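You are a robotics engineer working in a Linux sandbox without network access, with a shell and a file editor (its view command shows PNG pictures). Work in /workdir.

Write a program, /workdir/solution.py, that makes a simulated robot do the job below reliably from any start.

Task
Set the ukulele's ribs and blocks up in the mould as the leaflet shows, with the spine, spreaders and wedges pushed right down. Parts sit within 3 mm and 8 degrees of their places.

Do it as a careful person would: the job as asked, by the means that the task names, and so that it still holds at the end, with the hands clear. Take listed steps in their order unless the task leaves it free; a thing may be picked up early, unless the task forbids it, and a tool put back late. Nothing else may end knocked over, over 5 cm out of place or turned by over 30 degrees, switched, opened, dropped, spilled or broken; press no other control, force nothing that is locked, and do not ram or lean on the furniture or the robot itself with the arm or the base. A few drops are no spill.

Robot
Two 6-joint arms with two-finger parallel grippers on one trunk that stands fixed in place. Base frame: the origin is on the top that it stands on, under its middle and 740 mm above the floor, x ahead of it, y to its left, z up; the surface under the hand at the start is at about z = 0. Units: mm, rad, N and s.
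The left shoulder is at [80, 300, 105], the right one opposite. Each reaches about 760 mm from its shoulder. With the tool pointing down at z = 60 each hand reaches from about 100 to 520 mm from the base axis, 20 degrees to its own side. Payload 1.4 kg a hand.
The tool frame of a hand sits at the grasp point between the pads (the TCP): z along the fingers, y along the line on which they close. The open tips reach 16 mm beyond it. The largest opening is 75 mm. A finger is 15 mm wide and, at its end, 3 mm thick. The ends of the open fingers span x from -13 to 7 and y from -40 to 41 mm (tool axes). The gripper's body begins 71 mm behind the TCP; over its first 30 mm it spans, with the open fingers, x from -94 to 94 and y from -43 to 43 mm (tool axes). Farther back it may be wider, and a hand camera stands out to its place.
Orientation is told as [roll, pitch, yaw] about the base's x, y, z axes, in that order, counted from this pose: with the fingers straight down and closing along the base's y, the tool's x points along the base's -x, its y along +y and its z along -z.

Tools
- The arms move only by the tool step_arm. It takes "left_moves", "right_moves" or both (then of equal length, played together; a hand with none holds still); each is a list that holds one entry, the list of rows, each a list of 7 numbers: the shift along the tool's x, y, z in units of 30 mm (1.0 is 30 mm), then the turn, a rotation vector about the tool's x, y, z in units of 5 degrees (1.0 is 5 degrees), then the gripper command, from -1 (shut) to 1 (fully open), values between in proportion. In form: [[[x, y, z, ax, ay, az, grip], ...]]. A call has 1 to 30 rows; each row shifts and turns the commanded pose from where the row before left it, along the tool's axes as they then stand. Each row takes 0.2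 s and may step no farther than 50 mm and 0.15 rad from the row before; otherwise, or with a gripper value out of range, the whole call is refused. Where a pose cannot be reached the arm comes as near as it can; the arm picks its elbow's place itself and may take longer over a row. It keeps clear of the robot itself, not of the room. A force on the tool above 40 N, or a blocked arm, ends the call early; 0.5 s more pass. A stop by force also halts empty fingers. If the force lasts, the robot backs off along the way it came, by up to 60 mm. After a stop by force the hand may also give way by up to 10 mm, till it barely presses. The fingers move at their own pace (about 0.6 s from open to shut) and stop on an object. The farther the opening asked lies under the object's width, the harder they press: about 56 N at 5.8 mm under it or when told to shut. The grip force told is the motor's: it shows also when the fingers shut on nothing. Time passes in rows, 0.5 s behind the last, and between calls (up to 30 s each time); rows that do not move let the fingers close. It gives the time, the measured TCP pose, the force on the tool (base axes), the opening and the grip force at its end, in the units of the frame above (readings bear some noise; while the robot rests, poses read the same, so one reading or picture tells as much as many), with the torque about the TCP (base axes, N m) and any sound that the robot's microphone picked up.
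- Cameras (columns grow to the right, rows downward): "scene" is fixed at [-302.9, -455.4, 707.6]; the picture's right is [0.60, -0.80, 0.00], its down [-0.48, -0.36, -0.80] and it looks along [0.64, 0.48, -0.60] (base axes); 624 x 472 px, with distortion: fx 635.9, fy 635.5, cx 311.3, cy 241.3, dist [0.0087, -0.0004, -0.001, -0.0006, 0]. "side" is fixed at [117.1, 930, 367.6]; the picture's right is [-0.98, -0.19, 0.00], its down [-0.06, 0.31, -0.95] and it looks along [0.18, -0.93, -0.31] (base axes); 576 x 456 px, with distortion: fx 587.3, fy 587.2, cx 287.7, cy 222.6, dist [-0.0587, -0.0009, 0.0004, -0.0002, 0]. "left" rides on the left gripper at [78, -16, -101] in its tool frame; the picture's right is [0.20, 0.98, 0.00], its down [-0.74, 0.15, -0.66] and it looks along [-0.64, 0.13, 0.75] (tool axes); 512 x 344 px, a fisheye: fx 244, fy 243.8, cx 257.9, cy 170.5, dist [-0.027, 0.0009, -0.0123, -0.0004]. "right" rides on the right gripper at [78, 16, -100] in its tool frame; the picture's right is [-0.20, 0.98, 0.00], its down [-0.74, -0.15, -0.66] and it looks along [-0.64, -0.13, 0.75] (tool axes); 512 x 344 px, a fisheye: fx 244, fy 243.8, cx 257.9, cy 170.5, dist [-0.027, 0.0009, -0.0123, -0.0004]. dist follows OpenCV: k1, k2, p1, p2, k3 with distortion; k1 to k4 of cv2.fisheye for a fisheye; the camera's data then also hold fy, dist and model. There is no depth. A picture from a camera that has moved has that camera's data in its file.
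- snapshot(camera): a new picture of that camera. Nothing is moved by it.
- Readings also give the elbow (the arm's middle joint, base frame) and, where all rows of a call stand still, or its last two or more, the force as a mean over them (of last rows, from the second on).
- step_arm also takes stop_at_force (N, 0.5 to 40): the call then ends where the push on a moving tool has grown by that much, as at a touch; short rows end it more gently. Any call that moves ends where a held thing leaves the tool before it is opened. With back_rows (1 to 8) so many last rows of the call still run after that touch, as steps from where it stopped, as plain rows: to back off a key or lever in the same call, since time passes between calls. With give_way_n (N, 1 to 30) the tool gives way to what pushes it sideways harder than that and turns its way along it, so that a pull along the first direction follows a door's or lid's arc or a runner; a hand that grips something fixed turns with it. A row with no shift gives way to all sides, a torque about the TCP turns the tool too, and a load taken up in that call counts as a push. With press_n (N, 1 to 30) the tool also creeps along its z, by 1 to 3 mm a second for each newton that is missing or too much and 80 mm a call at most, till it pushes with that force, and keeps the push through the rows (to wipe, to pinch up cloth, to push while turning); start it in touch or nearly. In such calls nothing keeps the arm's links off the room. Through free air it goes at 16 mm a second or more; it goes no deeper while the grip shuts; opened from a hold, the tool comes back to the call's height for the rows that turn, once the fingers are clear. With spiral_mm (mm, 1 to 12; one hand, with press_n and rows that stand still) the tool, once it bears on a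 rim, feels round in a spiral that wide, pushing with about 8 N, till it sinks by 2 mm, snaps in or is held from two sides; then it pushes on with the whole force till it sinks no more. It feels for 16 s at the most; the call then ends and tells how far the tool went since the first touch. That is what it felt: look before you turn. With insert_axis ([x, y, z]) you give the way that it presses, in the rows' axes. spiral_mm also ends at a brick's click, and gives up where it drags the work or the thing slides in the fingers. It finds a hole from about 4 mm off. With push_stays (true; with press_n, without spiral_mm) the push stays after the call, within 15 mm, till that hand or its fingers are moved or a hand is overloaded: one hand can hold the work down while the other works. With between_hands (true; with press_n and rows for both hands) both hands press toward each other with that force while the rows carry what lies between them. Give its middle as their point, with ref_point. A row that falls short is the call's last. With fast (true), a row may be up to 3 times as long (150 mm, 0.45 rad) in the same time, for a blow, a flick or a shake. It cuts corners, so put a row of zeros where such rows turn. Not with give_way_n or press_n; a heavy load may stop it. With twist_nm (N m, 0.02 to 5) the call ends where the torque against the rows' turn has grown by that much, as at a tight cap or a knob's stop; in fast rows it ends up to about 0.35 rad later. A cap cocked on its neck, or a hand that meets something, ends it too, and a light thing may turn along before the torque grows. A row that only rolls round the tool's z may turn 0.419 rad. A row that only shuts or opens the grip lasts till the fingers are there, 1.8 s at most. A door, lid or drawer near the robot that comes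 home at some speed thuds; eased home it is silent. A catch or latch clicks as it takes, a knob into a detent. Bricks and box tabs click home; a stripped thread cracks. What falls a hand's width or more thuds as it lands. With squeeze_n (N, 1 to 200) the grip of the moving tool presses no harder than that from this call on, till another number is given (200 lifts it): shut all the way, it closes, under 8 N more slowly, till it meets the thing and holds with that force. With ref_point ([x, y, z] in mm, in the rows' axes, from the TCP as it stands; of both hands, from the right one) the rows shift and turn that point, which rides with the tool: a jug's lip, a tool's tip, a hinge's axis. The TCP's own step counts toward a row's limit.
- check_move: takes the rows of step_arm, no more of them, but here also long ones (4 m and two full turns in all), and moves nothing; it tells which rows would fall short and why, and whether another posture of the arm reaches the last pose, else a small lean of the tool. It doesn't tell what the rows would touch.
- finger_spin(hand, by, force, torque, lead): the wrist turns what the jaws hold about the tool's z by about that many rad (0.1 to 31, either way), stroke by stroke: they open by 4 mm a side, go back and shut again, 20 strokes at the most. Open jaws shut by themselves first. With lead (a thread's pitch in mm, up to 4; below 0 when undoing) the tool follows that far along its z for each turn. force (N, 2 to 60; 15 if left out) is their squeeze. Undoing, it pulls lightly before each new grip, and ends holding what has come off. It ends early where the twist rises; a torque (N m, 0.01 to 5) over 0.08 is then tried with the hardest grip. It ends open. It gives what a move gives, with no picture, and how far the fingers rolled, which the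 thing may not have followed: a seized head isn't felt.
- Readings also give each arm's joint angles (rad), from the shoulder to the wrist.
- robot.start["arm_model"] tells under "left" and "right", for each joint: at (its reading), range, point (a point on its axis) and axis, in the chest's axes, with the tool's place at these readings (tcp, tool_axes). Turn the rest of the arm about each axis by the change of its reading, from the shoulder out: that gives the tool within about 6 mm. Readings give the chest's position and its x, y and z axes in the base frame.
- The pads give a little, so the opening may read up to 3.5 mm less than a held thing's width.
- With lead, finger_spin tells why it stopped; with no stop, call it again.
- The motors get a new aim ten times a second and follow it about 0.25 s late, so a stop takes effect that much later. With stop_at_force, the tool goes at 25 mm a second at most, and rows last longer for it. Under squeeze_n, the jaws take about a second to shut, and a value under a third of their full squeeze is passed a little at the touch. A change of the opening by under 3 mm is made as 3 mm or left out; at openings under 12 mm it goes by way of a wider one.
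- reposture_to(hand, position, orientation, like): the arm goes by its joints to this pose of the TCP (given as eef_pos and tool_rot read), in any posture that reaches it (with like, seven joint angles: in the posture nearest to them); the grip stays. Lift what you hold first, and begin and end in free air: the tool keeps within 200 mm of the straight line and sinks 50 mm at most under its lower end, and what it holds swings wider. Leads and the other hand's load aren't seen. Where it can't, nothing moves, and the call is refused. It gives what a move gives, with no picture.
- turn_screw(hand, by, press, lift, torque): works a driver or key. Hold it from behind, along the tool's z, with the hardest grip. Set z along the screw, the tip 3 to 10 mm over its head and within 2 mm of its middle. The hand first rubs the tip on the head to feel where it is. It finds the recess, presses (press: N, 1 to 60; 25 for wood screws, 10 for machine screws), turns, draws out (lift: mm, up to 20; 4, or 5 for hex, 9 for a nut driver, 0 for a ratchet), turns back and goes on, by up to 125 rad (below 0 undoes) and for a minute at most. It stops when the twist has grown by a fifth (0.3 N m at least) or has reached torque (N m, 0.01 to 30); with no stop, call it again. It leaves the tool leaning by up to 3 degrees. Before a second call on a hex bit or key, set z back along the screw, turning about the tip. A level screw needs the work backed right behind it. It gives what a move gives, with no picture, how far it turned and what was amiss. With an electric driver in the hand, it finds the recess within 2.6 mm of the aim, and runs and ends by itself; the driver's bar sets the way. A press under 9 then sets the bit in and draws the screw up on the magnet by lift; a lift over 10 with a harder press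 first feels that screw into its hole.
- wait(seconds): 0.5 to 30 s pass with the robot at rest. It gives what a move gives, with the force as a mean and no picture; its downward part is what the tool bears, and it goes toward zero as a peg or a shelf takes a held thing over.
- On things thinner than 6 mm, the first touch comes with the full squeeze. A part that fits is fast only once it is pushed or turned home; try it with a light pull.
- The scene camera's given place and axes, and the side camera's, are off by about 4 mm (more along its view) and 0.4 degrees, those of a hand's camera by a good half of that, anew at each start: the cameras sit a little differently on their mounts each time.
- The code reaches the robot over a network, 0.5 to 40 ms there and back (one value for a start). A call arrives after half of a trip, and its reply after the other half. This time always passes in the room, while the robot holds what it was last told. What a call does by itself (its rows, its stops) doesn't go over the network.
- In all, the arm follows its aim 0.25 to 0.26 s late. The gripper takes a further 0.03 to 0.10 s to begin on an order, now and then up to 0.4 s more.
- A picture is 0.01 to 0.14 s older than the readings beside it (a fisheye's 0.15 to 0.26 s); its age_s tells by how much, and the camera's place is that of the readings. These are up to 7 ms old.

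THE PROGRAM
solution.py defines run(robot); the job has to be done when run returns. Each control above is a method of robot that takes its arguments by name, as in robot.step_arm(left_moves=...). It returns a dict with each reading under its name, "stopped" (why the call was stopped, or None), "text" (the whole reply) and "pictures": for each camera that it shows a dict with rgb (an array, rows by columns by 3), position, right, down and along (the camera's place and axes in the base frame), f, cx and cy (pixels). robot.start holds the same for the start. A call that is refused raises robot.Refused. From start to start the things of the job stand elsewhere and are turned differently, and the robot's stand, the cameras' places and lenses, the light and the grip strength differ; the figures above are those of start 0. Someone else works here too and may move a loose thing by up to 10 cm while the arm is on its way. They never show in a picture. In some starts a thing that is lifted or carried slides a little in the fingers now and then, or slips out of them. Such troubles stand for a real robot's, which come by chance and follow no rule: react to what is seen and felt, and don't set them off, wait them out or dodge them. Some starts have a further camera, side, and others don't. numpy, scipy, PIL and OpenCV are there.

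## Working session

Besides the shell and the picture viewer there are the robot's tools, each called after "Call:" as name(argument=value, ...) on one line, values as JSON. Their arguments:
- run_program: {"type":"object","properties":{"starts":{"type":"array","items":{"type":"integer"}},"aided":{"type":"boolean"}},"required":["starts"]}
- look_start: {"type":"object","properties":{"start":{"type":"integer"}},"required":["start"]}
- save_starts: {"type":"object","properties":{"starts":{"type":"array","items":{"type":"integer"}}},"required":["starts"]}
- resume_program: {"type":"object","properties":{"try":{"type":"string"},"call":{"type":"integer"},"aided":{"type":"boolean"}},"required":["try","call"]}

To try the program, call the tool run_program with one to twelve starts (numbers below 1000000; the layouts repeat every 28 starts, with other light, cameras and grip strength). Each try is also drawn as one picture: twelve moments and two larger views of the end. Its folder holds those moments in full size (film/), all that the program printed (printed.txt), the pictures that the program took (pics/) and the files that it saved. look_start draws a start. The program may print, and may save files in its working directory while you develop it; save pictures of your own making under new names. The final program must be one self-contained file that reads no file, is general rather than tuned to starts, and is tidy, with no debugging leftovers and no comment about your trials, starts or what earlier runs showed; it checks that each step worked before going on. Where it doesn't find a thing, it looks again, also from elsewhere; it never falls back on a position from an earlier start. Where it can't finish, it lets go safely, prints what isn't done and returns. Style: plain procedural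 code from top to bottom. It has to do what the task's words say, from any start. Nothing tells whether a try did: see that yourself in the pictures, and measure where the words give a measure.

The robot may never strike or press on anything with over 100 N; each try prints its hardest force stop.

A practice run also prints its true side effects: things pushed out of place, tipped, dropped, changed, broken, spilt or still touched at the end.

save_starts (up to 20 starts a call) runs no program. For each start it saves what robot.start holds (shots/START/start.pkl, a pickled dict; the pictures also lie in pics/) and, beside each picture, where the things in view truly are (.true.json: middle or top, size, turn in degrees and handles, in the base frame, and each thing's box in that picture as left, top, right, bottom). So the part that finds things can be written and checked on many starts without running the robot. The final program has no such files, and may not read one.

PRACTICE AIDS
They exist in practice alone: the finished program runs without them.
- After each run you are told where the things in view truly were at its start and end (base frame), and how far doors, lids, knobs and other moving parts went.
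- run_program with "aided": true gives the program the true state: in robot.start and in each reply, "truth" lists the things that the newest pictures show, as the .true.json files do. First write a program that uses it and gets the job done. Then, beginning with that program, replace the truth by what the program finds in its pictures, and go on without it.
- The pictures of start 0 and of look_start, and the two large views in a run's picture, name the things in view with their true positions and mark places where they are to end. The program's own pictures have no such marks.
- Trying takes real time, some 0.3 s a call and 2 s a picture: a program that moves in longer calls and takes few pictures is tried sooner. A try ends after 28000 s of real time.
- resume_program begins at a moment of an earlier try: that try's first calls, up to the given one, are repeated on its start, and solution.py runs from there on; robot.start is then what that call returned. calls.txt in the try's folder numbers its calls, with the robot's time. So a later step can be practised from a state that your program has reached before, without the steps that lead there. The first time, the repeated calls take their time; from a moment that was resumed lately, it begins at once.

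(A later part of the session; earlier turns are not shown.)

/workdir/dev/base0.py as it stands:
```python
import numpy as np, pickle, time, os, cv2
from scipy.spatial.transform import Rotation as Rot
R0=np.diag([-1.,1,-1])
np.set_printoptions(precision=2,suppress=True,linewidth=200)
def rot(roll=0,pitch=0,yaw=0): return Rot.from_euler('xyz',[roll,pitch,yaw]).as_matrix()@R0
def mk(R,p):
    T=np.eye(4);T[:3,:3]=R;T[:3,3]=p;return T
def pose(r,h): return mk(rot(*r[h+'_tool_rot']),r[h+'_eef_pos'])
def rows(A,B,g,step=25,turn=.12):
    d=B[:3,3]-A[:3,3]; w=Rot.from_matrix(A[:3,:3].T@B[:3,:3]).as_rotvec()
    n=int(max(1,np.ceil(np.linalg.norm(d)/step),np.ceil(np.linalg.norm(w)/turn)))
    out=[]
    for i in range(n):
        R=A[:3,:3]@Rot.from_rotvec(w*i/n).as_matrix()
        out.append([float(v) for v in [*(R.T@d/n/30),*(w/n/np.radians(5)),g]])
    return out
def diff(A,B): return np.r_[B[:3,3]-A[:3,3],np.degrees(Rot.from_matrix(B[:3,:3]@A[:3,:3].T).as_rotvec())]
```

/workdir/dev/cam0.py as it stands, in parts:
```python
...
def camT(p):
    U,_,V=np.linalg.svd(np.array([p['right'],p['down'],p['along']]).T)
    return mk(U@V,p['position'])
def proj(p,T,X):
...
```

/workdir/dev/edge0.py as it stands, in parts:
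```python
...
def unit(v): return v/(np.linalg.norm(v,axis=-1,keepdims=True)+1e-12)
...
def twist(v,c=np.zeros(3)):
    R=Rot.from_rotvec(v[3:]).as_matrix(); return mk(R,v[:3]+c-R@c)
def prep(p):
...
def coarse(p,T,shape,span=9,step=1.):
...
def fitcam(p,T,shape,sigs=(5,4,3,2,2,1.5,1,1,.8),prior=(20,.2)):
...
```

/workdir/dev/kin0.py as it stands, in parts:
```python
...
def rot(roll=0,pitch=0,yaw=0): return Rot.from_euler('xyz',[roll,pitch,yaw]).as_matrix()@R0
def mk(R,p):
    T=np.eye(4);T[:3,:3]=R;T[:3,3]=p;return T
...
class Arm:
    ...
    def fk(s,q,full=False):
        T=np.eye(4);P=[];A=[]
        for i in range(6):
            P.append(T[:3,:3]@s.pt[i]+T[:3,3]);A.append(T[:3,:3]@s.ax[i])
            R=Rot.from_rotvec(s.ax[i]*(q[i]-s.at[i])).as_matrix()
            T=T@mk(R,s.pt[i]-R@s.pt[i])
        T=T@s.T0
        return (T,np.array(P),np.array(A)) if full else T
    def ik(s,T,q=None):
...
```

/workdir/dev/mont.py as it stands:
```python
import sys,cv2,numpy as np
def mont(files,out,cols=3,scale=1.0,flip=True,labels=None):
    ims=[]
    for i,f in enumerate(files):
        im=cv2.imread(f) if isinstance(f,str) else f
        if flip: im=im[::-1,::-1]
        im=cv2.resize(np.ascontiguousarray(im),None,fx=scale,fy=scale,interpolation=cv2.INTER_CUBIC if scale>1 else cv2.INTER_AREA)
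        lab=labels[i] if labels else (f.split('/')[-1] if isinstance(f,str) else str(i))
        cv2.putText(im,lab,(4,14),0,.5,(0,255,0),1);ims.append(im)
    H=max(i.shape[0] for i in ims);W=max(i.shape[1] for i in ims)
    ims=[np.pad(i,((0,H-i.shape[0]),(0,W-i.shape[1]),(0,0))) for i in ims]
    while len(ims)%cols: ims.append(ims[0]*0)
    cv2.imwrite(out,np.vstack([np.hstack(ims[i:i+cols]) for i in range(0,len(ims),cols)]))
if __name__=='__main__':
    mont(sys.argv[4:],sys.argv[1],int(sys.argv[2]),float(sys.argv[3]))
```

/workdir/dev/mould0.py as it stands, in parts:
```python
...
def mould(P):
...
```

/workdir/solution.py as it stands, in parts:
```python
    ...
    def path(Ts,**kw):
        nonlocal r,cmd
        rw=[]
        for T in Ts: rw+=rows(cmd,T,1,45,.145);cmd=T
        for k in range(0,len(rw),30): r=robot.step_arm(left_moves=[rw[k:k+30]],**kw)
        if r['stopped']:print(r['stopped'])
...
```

View /workdir/v/a.png

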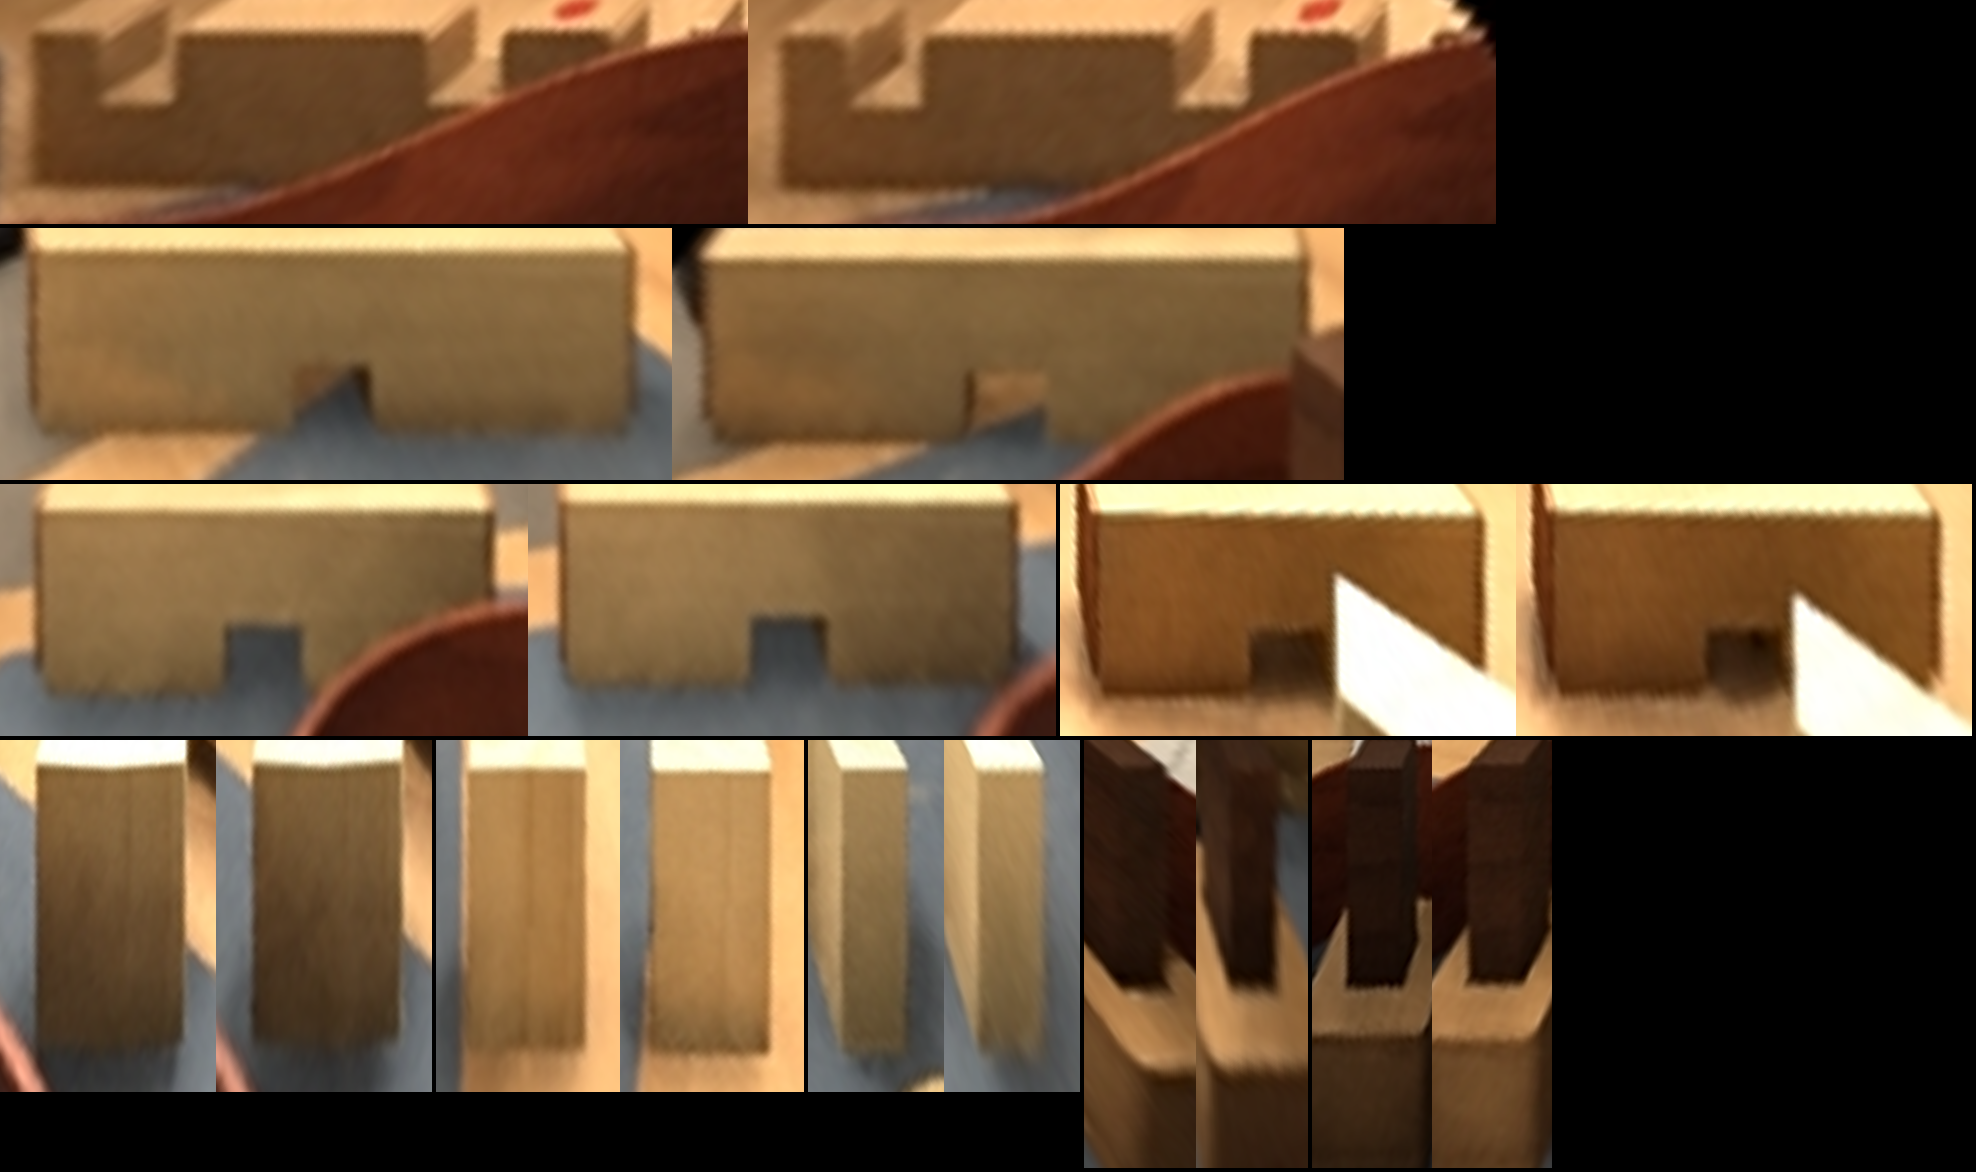

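```bash
cd /workdir/dev; cat > t7.py <<'E'
from ba0 import *
from kin0 import Arm,J,rot
np.set_printoptions(precision=3)
for s in(2,24):
  log,steps=pickle.load(open(f'../runs/004_start{s}/log.pkl','rb'))
  for h in('left','right'):
    a=Arm(log[0]['arm_model'][h],np.array(log[0]['chest position']));E=[];Tq=[];dq=[];dC=[];Jm=[]
    for h_,r,sn,C in log[1:]:
        if h_!=h:continue
        q=np.array(r[h+'_joint angles'])[J];R=mk(rot(*r[h+'_tool_rot']),r[h+'_eef_pos'])
        q2,_=a.ik(R,q);qc,_=a.ik(C,q2);F,Pt,A=a.fk(q2,True);dq.append(q2-q)
        Jm=np.vstack([np.cross(A,F[:3,3]-Pt).T/1000,A.T])
        Tq.append(Jm.T@np.r_[r[h+'_wrist_force'],r[h+'_wrist_torque']]);E.append(qc-q2)
    E=np.array(E);Tq=np.array(Tq);print(s,h,'ik-vs-reading mrad',1000*np.mean(dq,0),1000*np.std(dq,0))
    for j in range(6):
        k=np.polyfit(Tq[:,j],E[:,j],1);print('  j',j+1,'kp %.1f bias %.1f mrad resid %.1f mrad; |e| %.1f; tau mean %.2f sd %.2f'%(1/k[0],1000*k[1],1000*np.std(E[:,j]-np.polyval(k,Tq[:,j])),1000*E[:,j].std(),Tq[:,j].mean(),Tq[:,j].std()))
E
python3 t7.py
```

```text
2 left ik-vs-reading mrad [-0.319 -0.351  0.089  0.123  0.021 -0.47 ] [0.711 0.902 1.135 0.975 0.928 0.923]
  j 1 kp -61.5 bias -1.2 mrad resid 5.3 mrad; |e| 6.9; tau mean -0.05 sd 0.27
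  j 2 kp 81.1 bias 1.9 mrad resid 14.8 mrad; |e| 15.6; tau mean 0.00 sd 0.39
  j 3 kp -85.0 bias 6.3 mrad resid 8.2 mrad; |e| 14.2; tau mean 0.11 sd 0.99
  j 4 kp 144.3 bias 2.2 mrad resid 15.2 mrad; |e| 15.9; tau mean 0.13 sd 0.66
  j 5 kp -40.8 bias -3.1 mrad resid 13.4 mrad; |e| 13.9; tau mean 0.03 sd 0.15
  j 6 kp -14.2 bias -1.5 mrad resid 10.6 mrad; |e| 12.3; tau mean -0.01 sd 0.09
2 right ik-vs-reading mrad [-0.002  0.56  -0.875  0.509 -0.027 -0.006] [0.637 0.778 1.154 0.923 0.811 0.975]
  j 1 kp -69.3 bias 2.7 mrad resid 8.9 mrad; |e| 10.0; tau mean 0.05 sd 0.31
  j 2 kp 35.5 bias 5.7 mrad resid 25.0 mrad; |e| 28.7; tau mean 0.07 sd 0.50
  j 3 kp -93.0 bias -15.6 mrad resid 30.1 mrad; |e| 34.2; tau mean -0.08 sd 1.51
  j 4 kp 811.4 bias 5.7 mrad resid 23.8 mrad; |e| 23.8; tau mean -0.11 sd 1.06
  j 5 kp -64.8 bias 0.8 mrad resid 17.3 mrad; |e| 17.5; tau mean -0.01 sd 0.16
  j 6 kp -18.6 bias -7.6 mrad resid 14.9 mrad; |e| 16.5; tau mean -0.00 sd 0.13
24 left ik-vs-reading mrad [ 0.693 -0.006  0.382 -0.283  0.095  0.287] [0.779 1.013 1.195 1.012 0.889 0.976]
  j 1 kp -73.7 bias 0.5 mrad resid 4.2 mrad; |e| 5.1; tau mean -0.04 sd 0.21
  j 2 kp 89.3 bias -0.3 mrad resid 14.1 mrad; |e| 15.0; tau mean 0.07 sd 0.44
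  j 3 kp -94.4 bias 8.7 mrad resid 9.3 mrad; |e| 14.3; tau mean 0.24 sd 1.03
  j 4 kp 108.0 bias -1.3 mrad resid 14.1 mrad; |e| 15.5; tau mean 0.19 sd 0.69
  j 5 kp -16.0 bias -2.8 mrad resid 14.8 mrad; |e| 16.7; tau mean 0.03 sd 0.12
  j 6 kp -10.7 bias 0.8 mrad resid 8.2 mrad; |e| 10.6; tau mean -0.01 sd 0.07
24 right ik-vs-reading mrad [ 0.048 -0.486  1.179 -0.535  0.161 -0.104] [0.813 1.266 1.965 1.28  0.804 0.901]
  j 1 kp -110.9 bias -2.8 mrad resid 8.3 mrad; |e| 8.7; tau mean -0.01 sd 0.29
  j 2 kp 29.4 bias 25.5 mrad resid 40.9 mrad; |e| 47.0; tau mean -0.05 sd 0.68
  j 3 kp -41.8 bias -50.2 mrad resid 68.9 mrad; |e| 78.0; tau mean -0.19 sd 1.52
  j 4 kp 52.8 bias 22.4 mrad resid 39.3 mrad; |e| 44.8; tau mean -0.11 sd 1.14
  j 5 kp -19.2 bias 1.3 mrad resid 18.8 mrad; |e| 20.5; tau mean -0.04 sd 0.16
  j 6 kp -13.6 bias -0.3 mrad resid 50.5 mrad; |e| 51.6; tau mean 0.06 sd 0.15
```

```bash
cd /workdir/dev; cat > t8.py <<'E'
from base0 import *
np.set_printoptions(precision=0)
for s in(24,2):
  log,steps=pickle.load(open(f'../runs/004_start{s}/log.pkl','rb'))
  for k,(h,r,sn,C) in enumerate(log[1:]):
    if h=='right':
        ex=[l for l in r['text'].split('\n') if not any(w in l for w in('eef_pos','tool_rot','wrist_','opening','grip_force','joint angles','_elbow','chest','joints allow','t: '))]
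        d=diff(C,pose(r,h))
        if ex or k%6==0:print(s,k,C[:3,3],d,ex)
E
python3 t8.py | cut -c1-330
```

```text
24 88 [334.  94. 148.] [ 1. -1. -8. -1.  1.  0.] ['left_mean force: [3.47, -0.77, 1.89]', 'right_mean force: [4.17, 4.17, 2.21]']
24 90 [304.  81. 163.] [-1.  2.  7.  2.  0. -1.] ['left_mean force: [2.87, -0.53, 1.76]', 'right_mean force: [-3.85, -4.98, -3.41]']
24 93 [274. -17. 154.] [-2. -4. -6. -1.  0. -1.] ['left_mean force: [2.93, -0.44, 1.67]', 'right_mean force: [2.08, 2.64, 2.21]']
24 96 [332.  12. 146.] [-0. -5.  1.  1. -2. -0.] []
24 100 [ 260. -127.  163.] [-6.  3. -4.  1.  2. -0.] ['left_mean force: [2.4, -0.56, 1.47]', 'right_mean force: [2.8, 3.17, 2.71]']
24 102 [310. -81. 146.] [-6.  3. -3.  2.  0. -1.] []
24 107 [234.  95. 144.] [ -9.  -3. -11.  -2.   2.   1.] ['left_mean force: [1.83, -0.25, 1.03]', 'right_mean force: [3.14, 7.65, 3.06]']
24 108 [296. -42. 144.] [-1.  1. -6. -1. -0. -1.] []
24 114 [253. -29. 130.] [-2. -5. -5. -2.  0. -2.] []
24 120 [ 259. -103.  130.] [-5.  4. -7.  1.  2.  0.] []
24 123 [350.  40. 125.] [ 14. -37.   6.  -2.  -4.  15.] ['right hand out of reach, approached as far as the arm can: row 8 (row 8: joint 4 at its end (1 is at the shoulder); short by 18.0 mm and 0.122 rad)']
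2 90 [182. -57. 151.] [-0.  0.  0. -1.  2. -1.] []
2 96 [ 253. -138.  146.] [ 1.  0. -3. -0. -1. -1.] []
2 99 [337. -80. 151.] [-3.  2. -4. -1.  2.  1.] ['left_mean force: [2.79, -0.9, 1.36]', 'right_mean force: [3.53, 3.71, 2.5]']
2 102 [ 243. -179.  172.] [ 4.  4.  3.  1. -0. -0.] ['left_mean force: [2.44, -0.4, 1.03]', 'right_mean force: [1.53, 2.45, 2.42]']
2 108 [ 191. -166.  175.] [ 6.  7.  3.  1. -2. -1.] []
2 114 [ 269. -128.  156.] [ 3. 10. -3.  1.  0. -1.] []
2 116 [232. -35. 169.] [-6. -9. -3. -0.  1. -1.] ['left_mean force: [2.18, -0.72, 0.57]', 'right_mean force: [2.52, 4.32, 2.51]']
2 120 [ 249. -161.  175.] [-3.  0. -1.  3. -0. -1.] []
```

```bash
cd /workdir/dev; cat > ex4.py <<'E'
import sys; sys.path.insert(0,'/workdir/dev')
from ba0 import *
from base0 import rows,pose,diff,rot
from kin0 import Arm,J
from scipy.optimize import least_squares
P,_=pickle.load(open('/workdir/dev/ba1.pkl','rb'));M=mould(P)
def run(robot):
    r=robot.start;log=[r];tr=r['truth']
    w=np.array([t['centre'] for t in tr if 'wedge' in t['name']]).mean(0);m=np.array([w[0]-65,w[1],0])
    arm={h:Arm(r['arm_model'][h],np.array(r['chest position'])) for h in('left','right')}
    cmd={h:pose(r,h) for h in arm};g={h:1 for h in arm};X={h:np.zeros(15) for h in arm};mount={h:inv(pose(r,h))@camT(r['pictures'][h]) for h in arm}
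    def qn(h): return arm[h].ik(pose(r,h),np.array(r[h+'_joint angles'])[J])[0]
    def true(h,q,x=None):
        x=X[h] if x is None else x
        return mk(np.eye(3),x[:3])@arm[h].fk(q+x[3:9]/100)
    def raw(h,T,still=1,step=30):
        nonlocal r
        rw=rows(cmd[h],T,g[h],step,.14)+[[0,0,0,0,0,0,g[h]]]*still
        for k in range(0,len(rw),30): r=robot.step_arm(**{h+'_moves':[rw[k:k+30]]})
        cmd[h]=T
        if r['stopped']:print(r['stopped'],r['text']);cmd[h]=pose(r,h)
    def go(h,T,fine=0,step=30):
        q,mg=arm[h].ik(mk(np.eye(3),-X[h][:3])@T)
        if mg<0:print('limit',mg)
        C=arm[h].fk(q-X[h][3:9]/100);raw(h,C,1,step)
        for k in range(fine):
            D=cmd[h].copy();D[:3,3]+=.8*(C[:3,3]-pose(r,h)[:3,3]);raw(h,D)
    def snap(h,tag):
        s=robot.snapshot(camera=h);log.append((tag,h,r,s,{k:true(k,qn(k)) for k in arm},true(h,qn(h))@mount[h]@twist(np.r_[X[h][9:12],X[h][12:]/100])));return s['pictures'][h]
    def grip(h,v):
        nonlocal r
        g[h]=v;r=robot.step_arm(**{h+'_moves':[[[0,0,0,0,0,0,v]]*2]})
    park={h:mk(rot(0,-.3,0),[270,sg*260,190]) for h,sg in(('left',1),('right',-1))}
    for h,sg in(('left',1),('right',-1)):
        D=[]
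        for p,yaw in(([-40,170,160],-.5),([-90,60,170],0),([-30,60,150],-1.),([0,90,150],-1.6),([-20,30,130],-.3),([-60,120,160],.3)):
            az=np.arctan2(m[1]+sg*p[1]-sg*300,m[0]+p[0]-60)
            go(h,mk(Rot.from_rotvec(.2*np.array([np.sin(az),-np.cos(az),0])).as_matrix()@rot(0,0,sg*yaw),m+np.array(p)*[1,sg,1]))
            pic=prep(dict(snap(h,'cal')));T0=camT(pic);T0[:3,3]-=m
            T,n,ql,e=fitcam(pic,coarse(pic,T0,M),M);T[:3,3]+=m
            if ql>.4:D.append((qn(h),T))
        pri=np.r_[[2,2,2],[4]*6,[2]*3,[.4]*3]
        def res(x):
            o=[]
            for q,T in D:
                C=true(h,q,x)@mount[h]@twist(np.r_[x[9:12],x[12:]/100]);o+=list(T[:3,3]-C[:3,3])+list(200*Rot.from_matrix(T[:3,:3]@C[:3,:3].T).as_rotvec())
            return np.r_[o,x/pri]
        X[h]=least_squares(res,np.zeros(15)).x;print(h,len(D),X[h],np.std(res(X[h])))
        go(h,park[h])
    def show(h,tag,zc):
        o='right' if h=='left' else 'left';sg=1 if h=='left' else -1
        go(h,mk(rot(0,-.25,0),[270,sg*110,190]))
        for yaw in(0,-sg*.8,-sg*1.5):
            az=-sg*.7
            go(h,mk(Rot.from_rotvec(.2*np.array([np.sin(az),-np.cos(az),0])).as_matrix()@rot(0,0,yaw),[260,sg*70,175]))
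            go(o,mk(Rot.from_euler('z',sg*1.2).as_matrix()@rot(0,-1.0,0),[235,-sg*45,175+zc+45]));snap(o,tag)
        snap(h,tag+'own')
        go(o,park[o]);go(h,mk(rot(0,-.25,0),[270,sg*150,190]))
    for v in(1,.3,-.5,-1):
        grip('left',v);grip('right',v);snap('left','fing');snap('right','fing')
    show('left','empty',0)
    grip('left',1);grip('right',1)
    for name,h,dz,turn in(('walnut','left',2,0),('tail block','left',5,90),('medium','left',5,0),('neck','right',5,90),('spine','right',5,0),('short','right',5,0)):
        t=[t for t in tr if name in t['name']];t=max(t,key=lambda t:t['centre'][1])
        c=np.array(t['centre'],float);c[2]=t['foot_top_z'][1]-dz;az=np.arctan2(c[1]-(300 if h=='left' else -300),c[0]-60)
        yaw=az+(np.radians(t['yaw']+turn)-az+np.pi/2)%np.pi-np.pi/2
        G=mk(rot(0,0,yaw),c);U=mk(Rot.from_rotvec(.25*np.array([np.sin(az),-np.cos(az),0])).as_matrix()@G[:3,:3],[c[0],c[1],185]);A=mk(G[:3,:3],c+[0,0,40])
        grip(h,.5);go(h,U);go(h,A,1);snap(h,name+'pre');go(h,G,2,15);snap(h,name+'at');grip(h,-1);snap(h,name+'held');back=cmd[h]
        print(name,diff(G,true(h,qn(h))),r[h+'_opening'],r[h+'_grip_force'])
        go(h,A,0,15);go(h,U);show(h,name,-c[2]+10)
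        go(h,U);go(h,A,2);G2=G.copy();G2[2,3]+=3;go(h,G2,2,10);grip(h,.5);go(h,A);go(h,U);go(h,park[h])
    pickle.dump(log,open('log.pkl','wb'))
E
cp ex4.py ../solution.py
```

```text
(no output)
```

Call:
run_program(starts=[5], aided=true)

```text
start 5: the program ran to its end; ended at 331 s after 279 calls; force stops 1, the hardest at 40 N; side effects: none; picture: runs/006_start5/film.png
truly, at the start (base frame, mm): bent mahogany rib middle [364.0, -218.0, 28.0], turned -90.0 degrees; bent mahogany rib middle [367.0, 155.0, 28.0], turned 88.0 degrees; wide neck block middle [291.0, -182.0, 36.0], turned -85.0 degrees; narrow tail block middle [172.0, 83.0, 36.0], turned -106.0 degrees; notched spine middle [439.0, -401.0, 20.0], turned 36.0 degrees; long spreader middle [339.0, 247.0, 24.0], turned 19.0 degrees; short spreader middle [260.0, -322.0, 24.0], turned -138.0 degrees; medium spreader middle [145.0, 207.0, 24.0], turned -155.0 degrees; walnut wedge middle [425.0, -182.0, 48.0], turned 0.0 degrees; walnut wedge middle [425.0, 122.0, 48.0], turned 0.0 degrees; brass saddle middle [328.0, 306.0, 7.0], turned -90.0 degrees; brass saddle middle [328.0, 354.0, 7.0], turned -90.0 degrees; black tailpiece middle [380.0, 390.0, 6.0], turned 0.0 degrees; silver bridge bar middle [437.0, 390.0, 6.0], turned 0.0 degrees; brass thumb nut middle [278.0, 308.0, 5.0], turned -90.0 degrees; brass saddle middle [328.0, 402.0, 7.0], turned -90.0 degrees
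truly, at the end (base frame, mm): bent mahogany rib middle [364.0, -218.0, 28.0], turned -90.0 degrees; bent mahogany rib middle [367.0, 155.0, 28.0], turned 88.0 degrees; wide neck block middle [291.0, -179.0, 36.0], turned -84.0 degrees; narrow tail block middle [171.0, 86.0, 36.0], turned -106.0 degrees; notched spine middle [437.0, -399.0, 20.0], turned 38.0 degrees; long spreader middle [339.0, 247.0, 24.0], turned 19.0 degrees; short spreader middle [263.0, -320.0, 24.0], turned -137.0 degrees; medium spreader middle [145.0, 205.0, 24.0], turned -155.0 degrees; walnut wedge middle [425.0, -182.0, 48.0], turned 0.0 degrees; walnut wedge middle [347.0, 115.0, 6.0], turned 1.0 degrees; brass thumb nut middle [278.0, 308.0, 5.0], turned -90.0 degrees; brass saddle middle [328.0, 306.0, 7.0], turned -90.0 degrees; brass thumb nut middle [278.0, 357.0, 5.0], turned -90.0 degrees; brass saddle middle [328.0, 354.0, 7.0], turned -90.0 degrees; white spacer collar middle [227.0, 398.0, 4.0], turned -90.0 degrees; brass thumb nut middle [278.0, 406.0, 5.0], turned -90.0 degrees
left 6 [ 4.31 -2.6   1.54 -1.43  3.84 -2.8   7.62  3.57 -2.8   0.07  3.61  1.38 -0.52  0.15  0.14] 1.207174504904816
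right 6 [ 4.98  1.17  1.27 -2.02  2.75 -2.75  8.09  0.28 -3.15  0.77  1.69  0.12 -0.49 -0.08 -0.15] 1.097136459417991
limit -0.06795371594509358
walnut [-0.31  3.43 -0.82  0.98 -0.24  0.07] 12.8 51.9
limit -0.06795371594509358
limit -0.06795371594509358
stopped in row 3 (left hand): the force on the tool passed its limit at 40 N (the readings are from after the stop); the commanded pose is now the measured one t: 94.7
left_eef_pos: [445.3, 98.6, 129.0]
left_tool_rot: [-0.098, -0.136, 0.021]
left_wrist_force: [3.9, -2.4, 1.3]
left_wrist_torque: [-0.05, -0.04, 0.0]
left_opening: 12.8
left_grip_force: 52.3
left_joint angles: [0.428, 0.7, 0.0, 0.85, 1.426, 1.541, 0.445]
left_elbow: [232.8, 220.9, 307.1]
right_eef_pos: [274.4, -248.4, 186.0]
right_tool_rot: [0.05, -0.386, 0.004]
right_wrist_force: [-0.9, -0.4, -0.2]
right_wrist_torque: [0.03, 0.05, 0.01]
right_opening: 75.0
right_grip_force: 0.1
right_joint angles: [0.218, -0.356, 0.0, 1.874, 1.234, 1.6, 0.199]
right_elbow: [-9.9, -316.0, 353.1]
left joints allow a turn about the tool's z of: [2.618, -1.571]
chest position: [-0.1, -0.1, 104.9]
chest axes: [[1.0, 0.0, 0.0], [0.0, 1.0, 0.0], [0.0, 0.0, 1.0]]
stops so far: 1, the hardest at 40 N
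stopped in row 3 (left hand): the force on the tool passed its limit at 40 N (the readings are from after the stop); the commanded pose is now the measured one
limit -0.06795371594509358
tail block [-1.36 -1.55 -0.48 -0.75  0.96 -0.02] 29.2 51.9
limit -0.006603970221029654
medium [-0.45 -1.26  0.03 -0.79  1.05 -0.14] 15.2 51.7
limit -0.006603970221029654
limit -0.006603970221029654
limit -0.006603970221029654
neck [-0.49  1.75 -0.79  1.46 -1.21  1.26] 37.3 52.1
spine [ 1.54  1.78 -0.58 -0.48 -1.46  0.98] 17.4 51.8
short [ 0.12  1.23 -1.53 -0.09 -0.74  1.43] 15.1 52.3
```

```bash
cd /workdir/dev; cat > t9.py <<'E'
from ba0 import *
from mont import mont
log=pickle.load(open('../runs/006_start5/log.pkl','rb'))[1:]
ims=[];lb=[]
for name in('walnut','tail block','medium','neck','spine','short'):
    for k,(tag,h,r,s,tool,C) in enumerate(log):
        if tag==name:
            p=s['pictures'][h];o='left' if h=='right' else 'right'
            c=app(tool[o],np.array([0,0,25.]));z=unit(c-C[:3,3]);x=unit(np.cross(z,[0,0,1.]));y=np.cross(z,x)
            W=100 if name in('spine','medium','short') else 50
            u,v=np.meshgrid(np.arange(-W,W,W/220),np.arange(-60,60,W/220))
            uv=proj(p,C,c+u[...,None]*x+v[...,None]*y).astype(np.float32)
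            im=cv2.remap(p['rgb'],uv[...,0],uv[...,1],cv2.INTER_CUBIC)[...,::-1]
            ims.append((255*(im/255)**.75).astype(np.uint8));lb.append(f'{name} {k} {np.linalg.norm(c-C[:3,3]):.0f}')
mont([ims[i] for i in(0,1,2,3,5,9,10,11)],'../v/a.png',4,1,False,[lb[i] for i in(0,1,2,3,5,9,10,11)])
mont(ims[6:9]+ims[12:],'../v/b.png',3,1.4,False,lb[6:9]+lb[12:])
E
python3 t9.py
```

```text
(no output)
```

View /workdir/v/a.png

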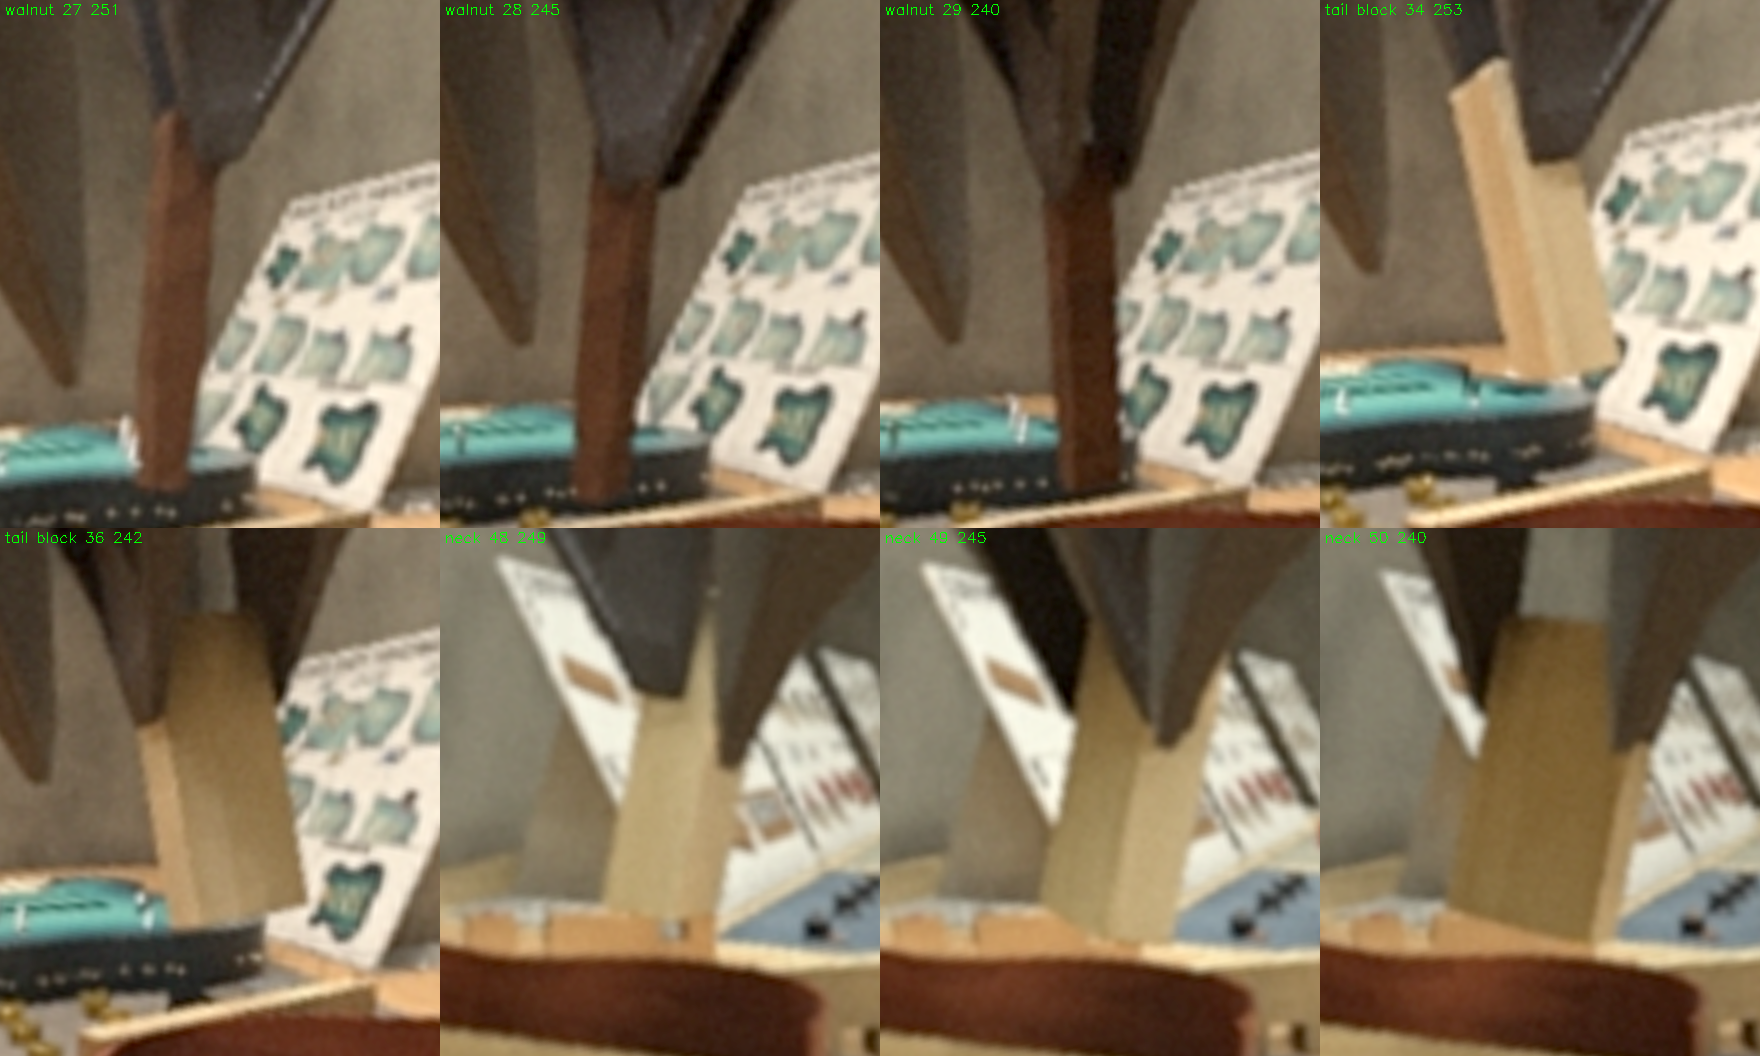

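View /workdir/v/b.png

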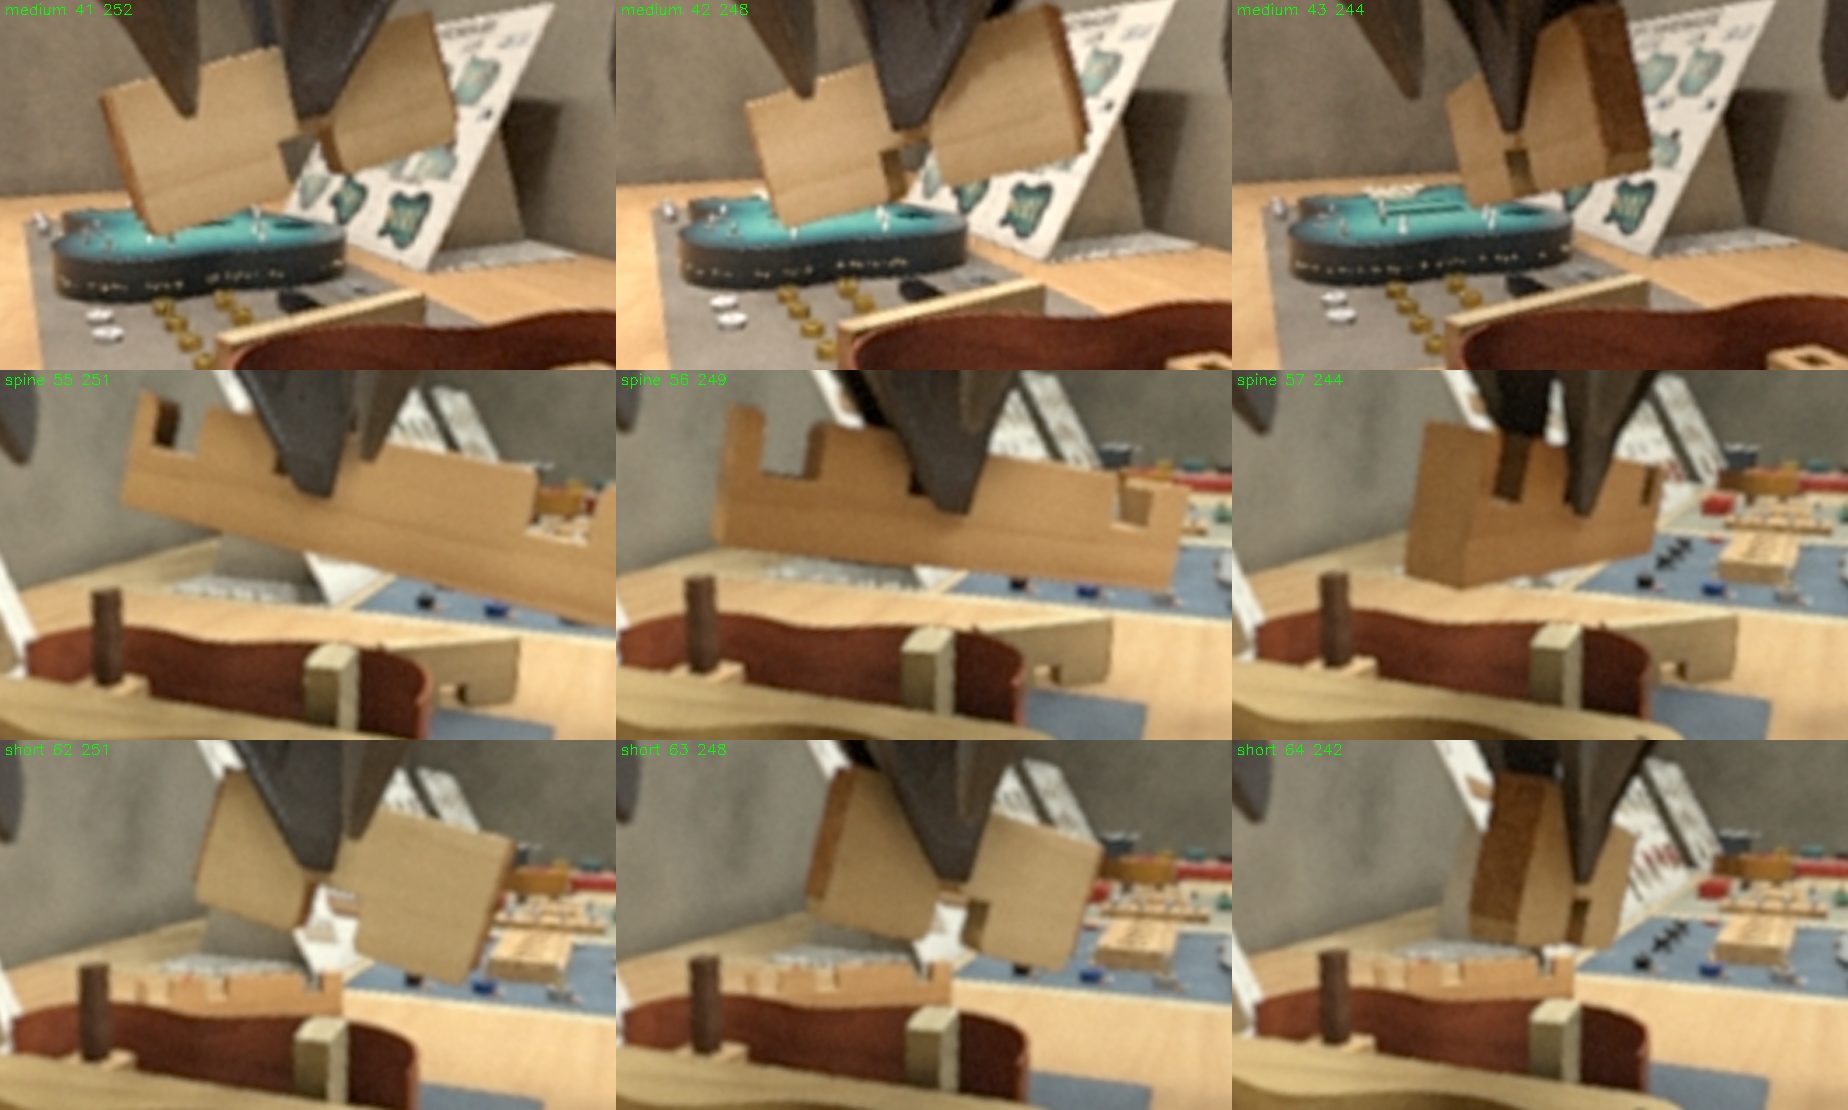

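```bash
cd /workdir/dev; cat > t9.py <<'E'
from ba0 import *
from mont import mont
log=pickle.load(open('../runs/006_start5/log.pkl','rb'))[1:]
L=[(tag,s['pictures'][h]['rgb'][...,::-1]) for tag,h,r,s,tool,C in log if tag.endswith('held') or tag in('emptyown','walnutown','neckown')]
mont([l[1] for l in L],'../v/a.png',3,1.2,True,[l[0] for l in L])
E
python3 t9.py
```

```text
(no output)
```

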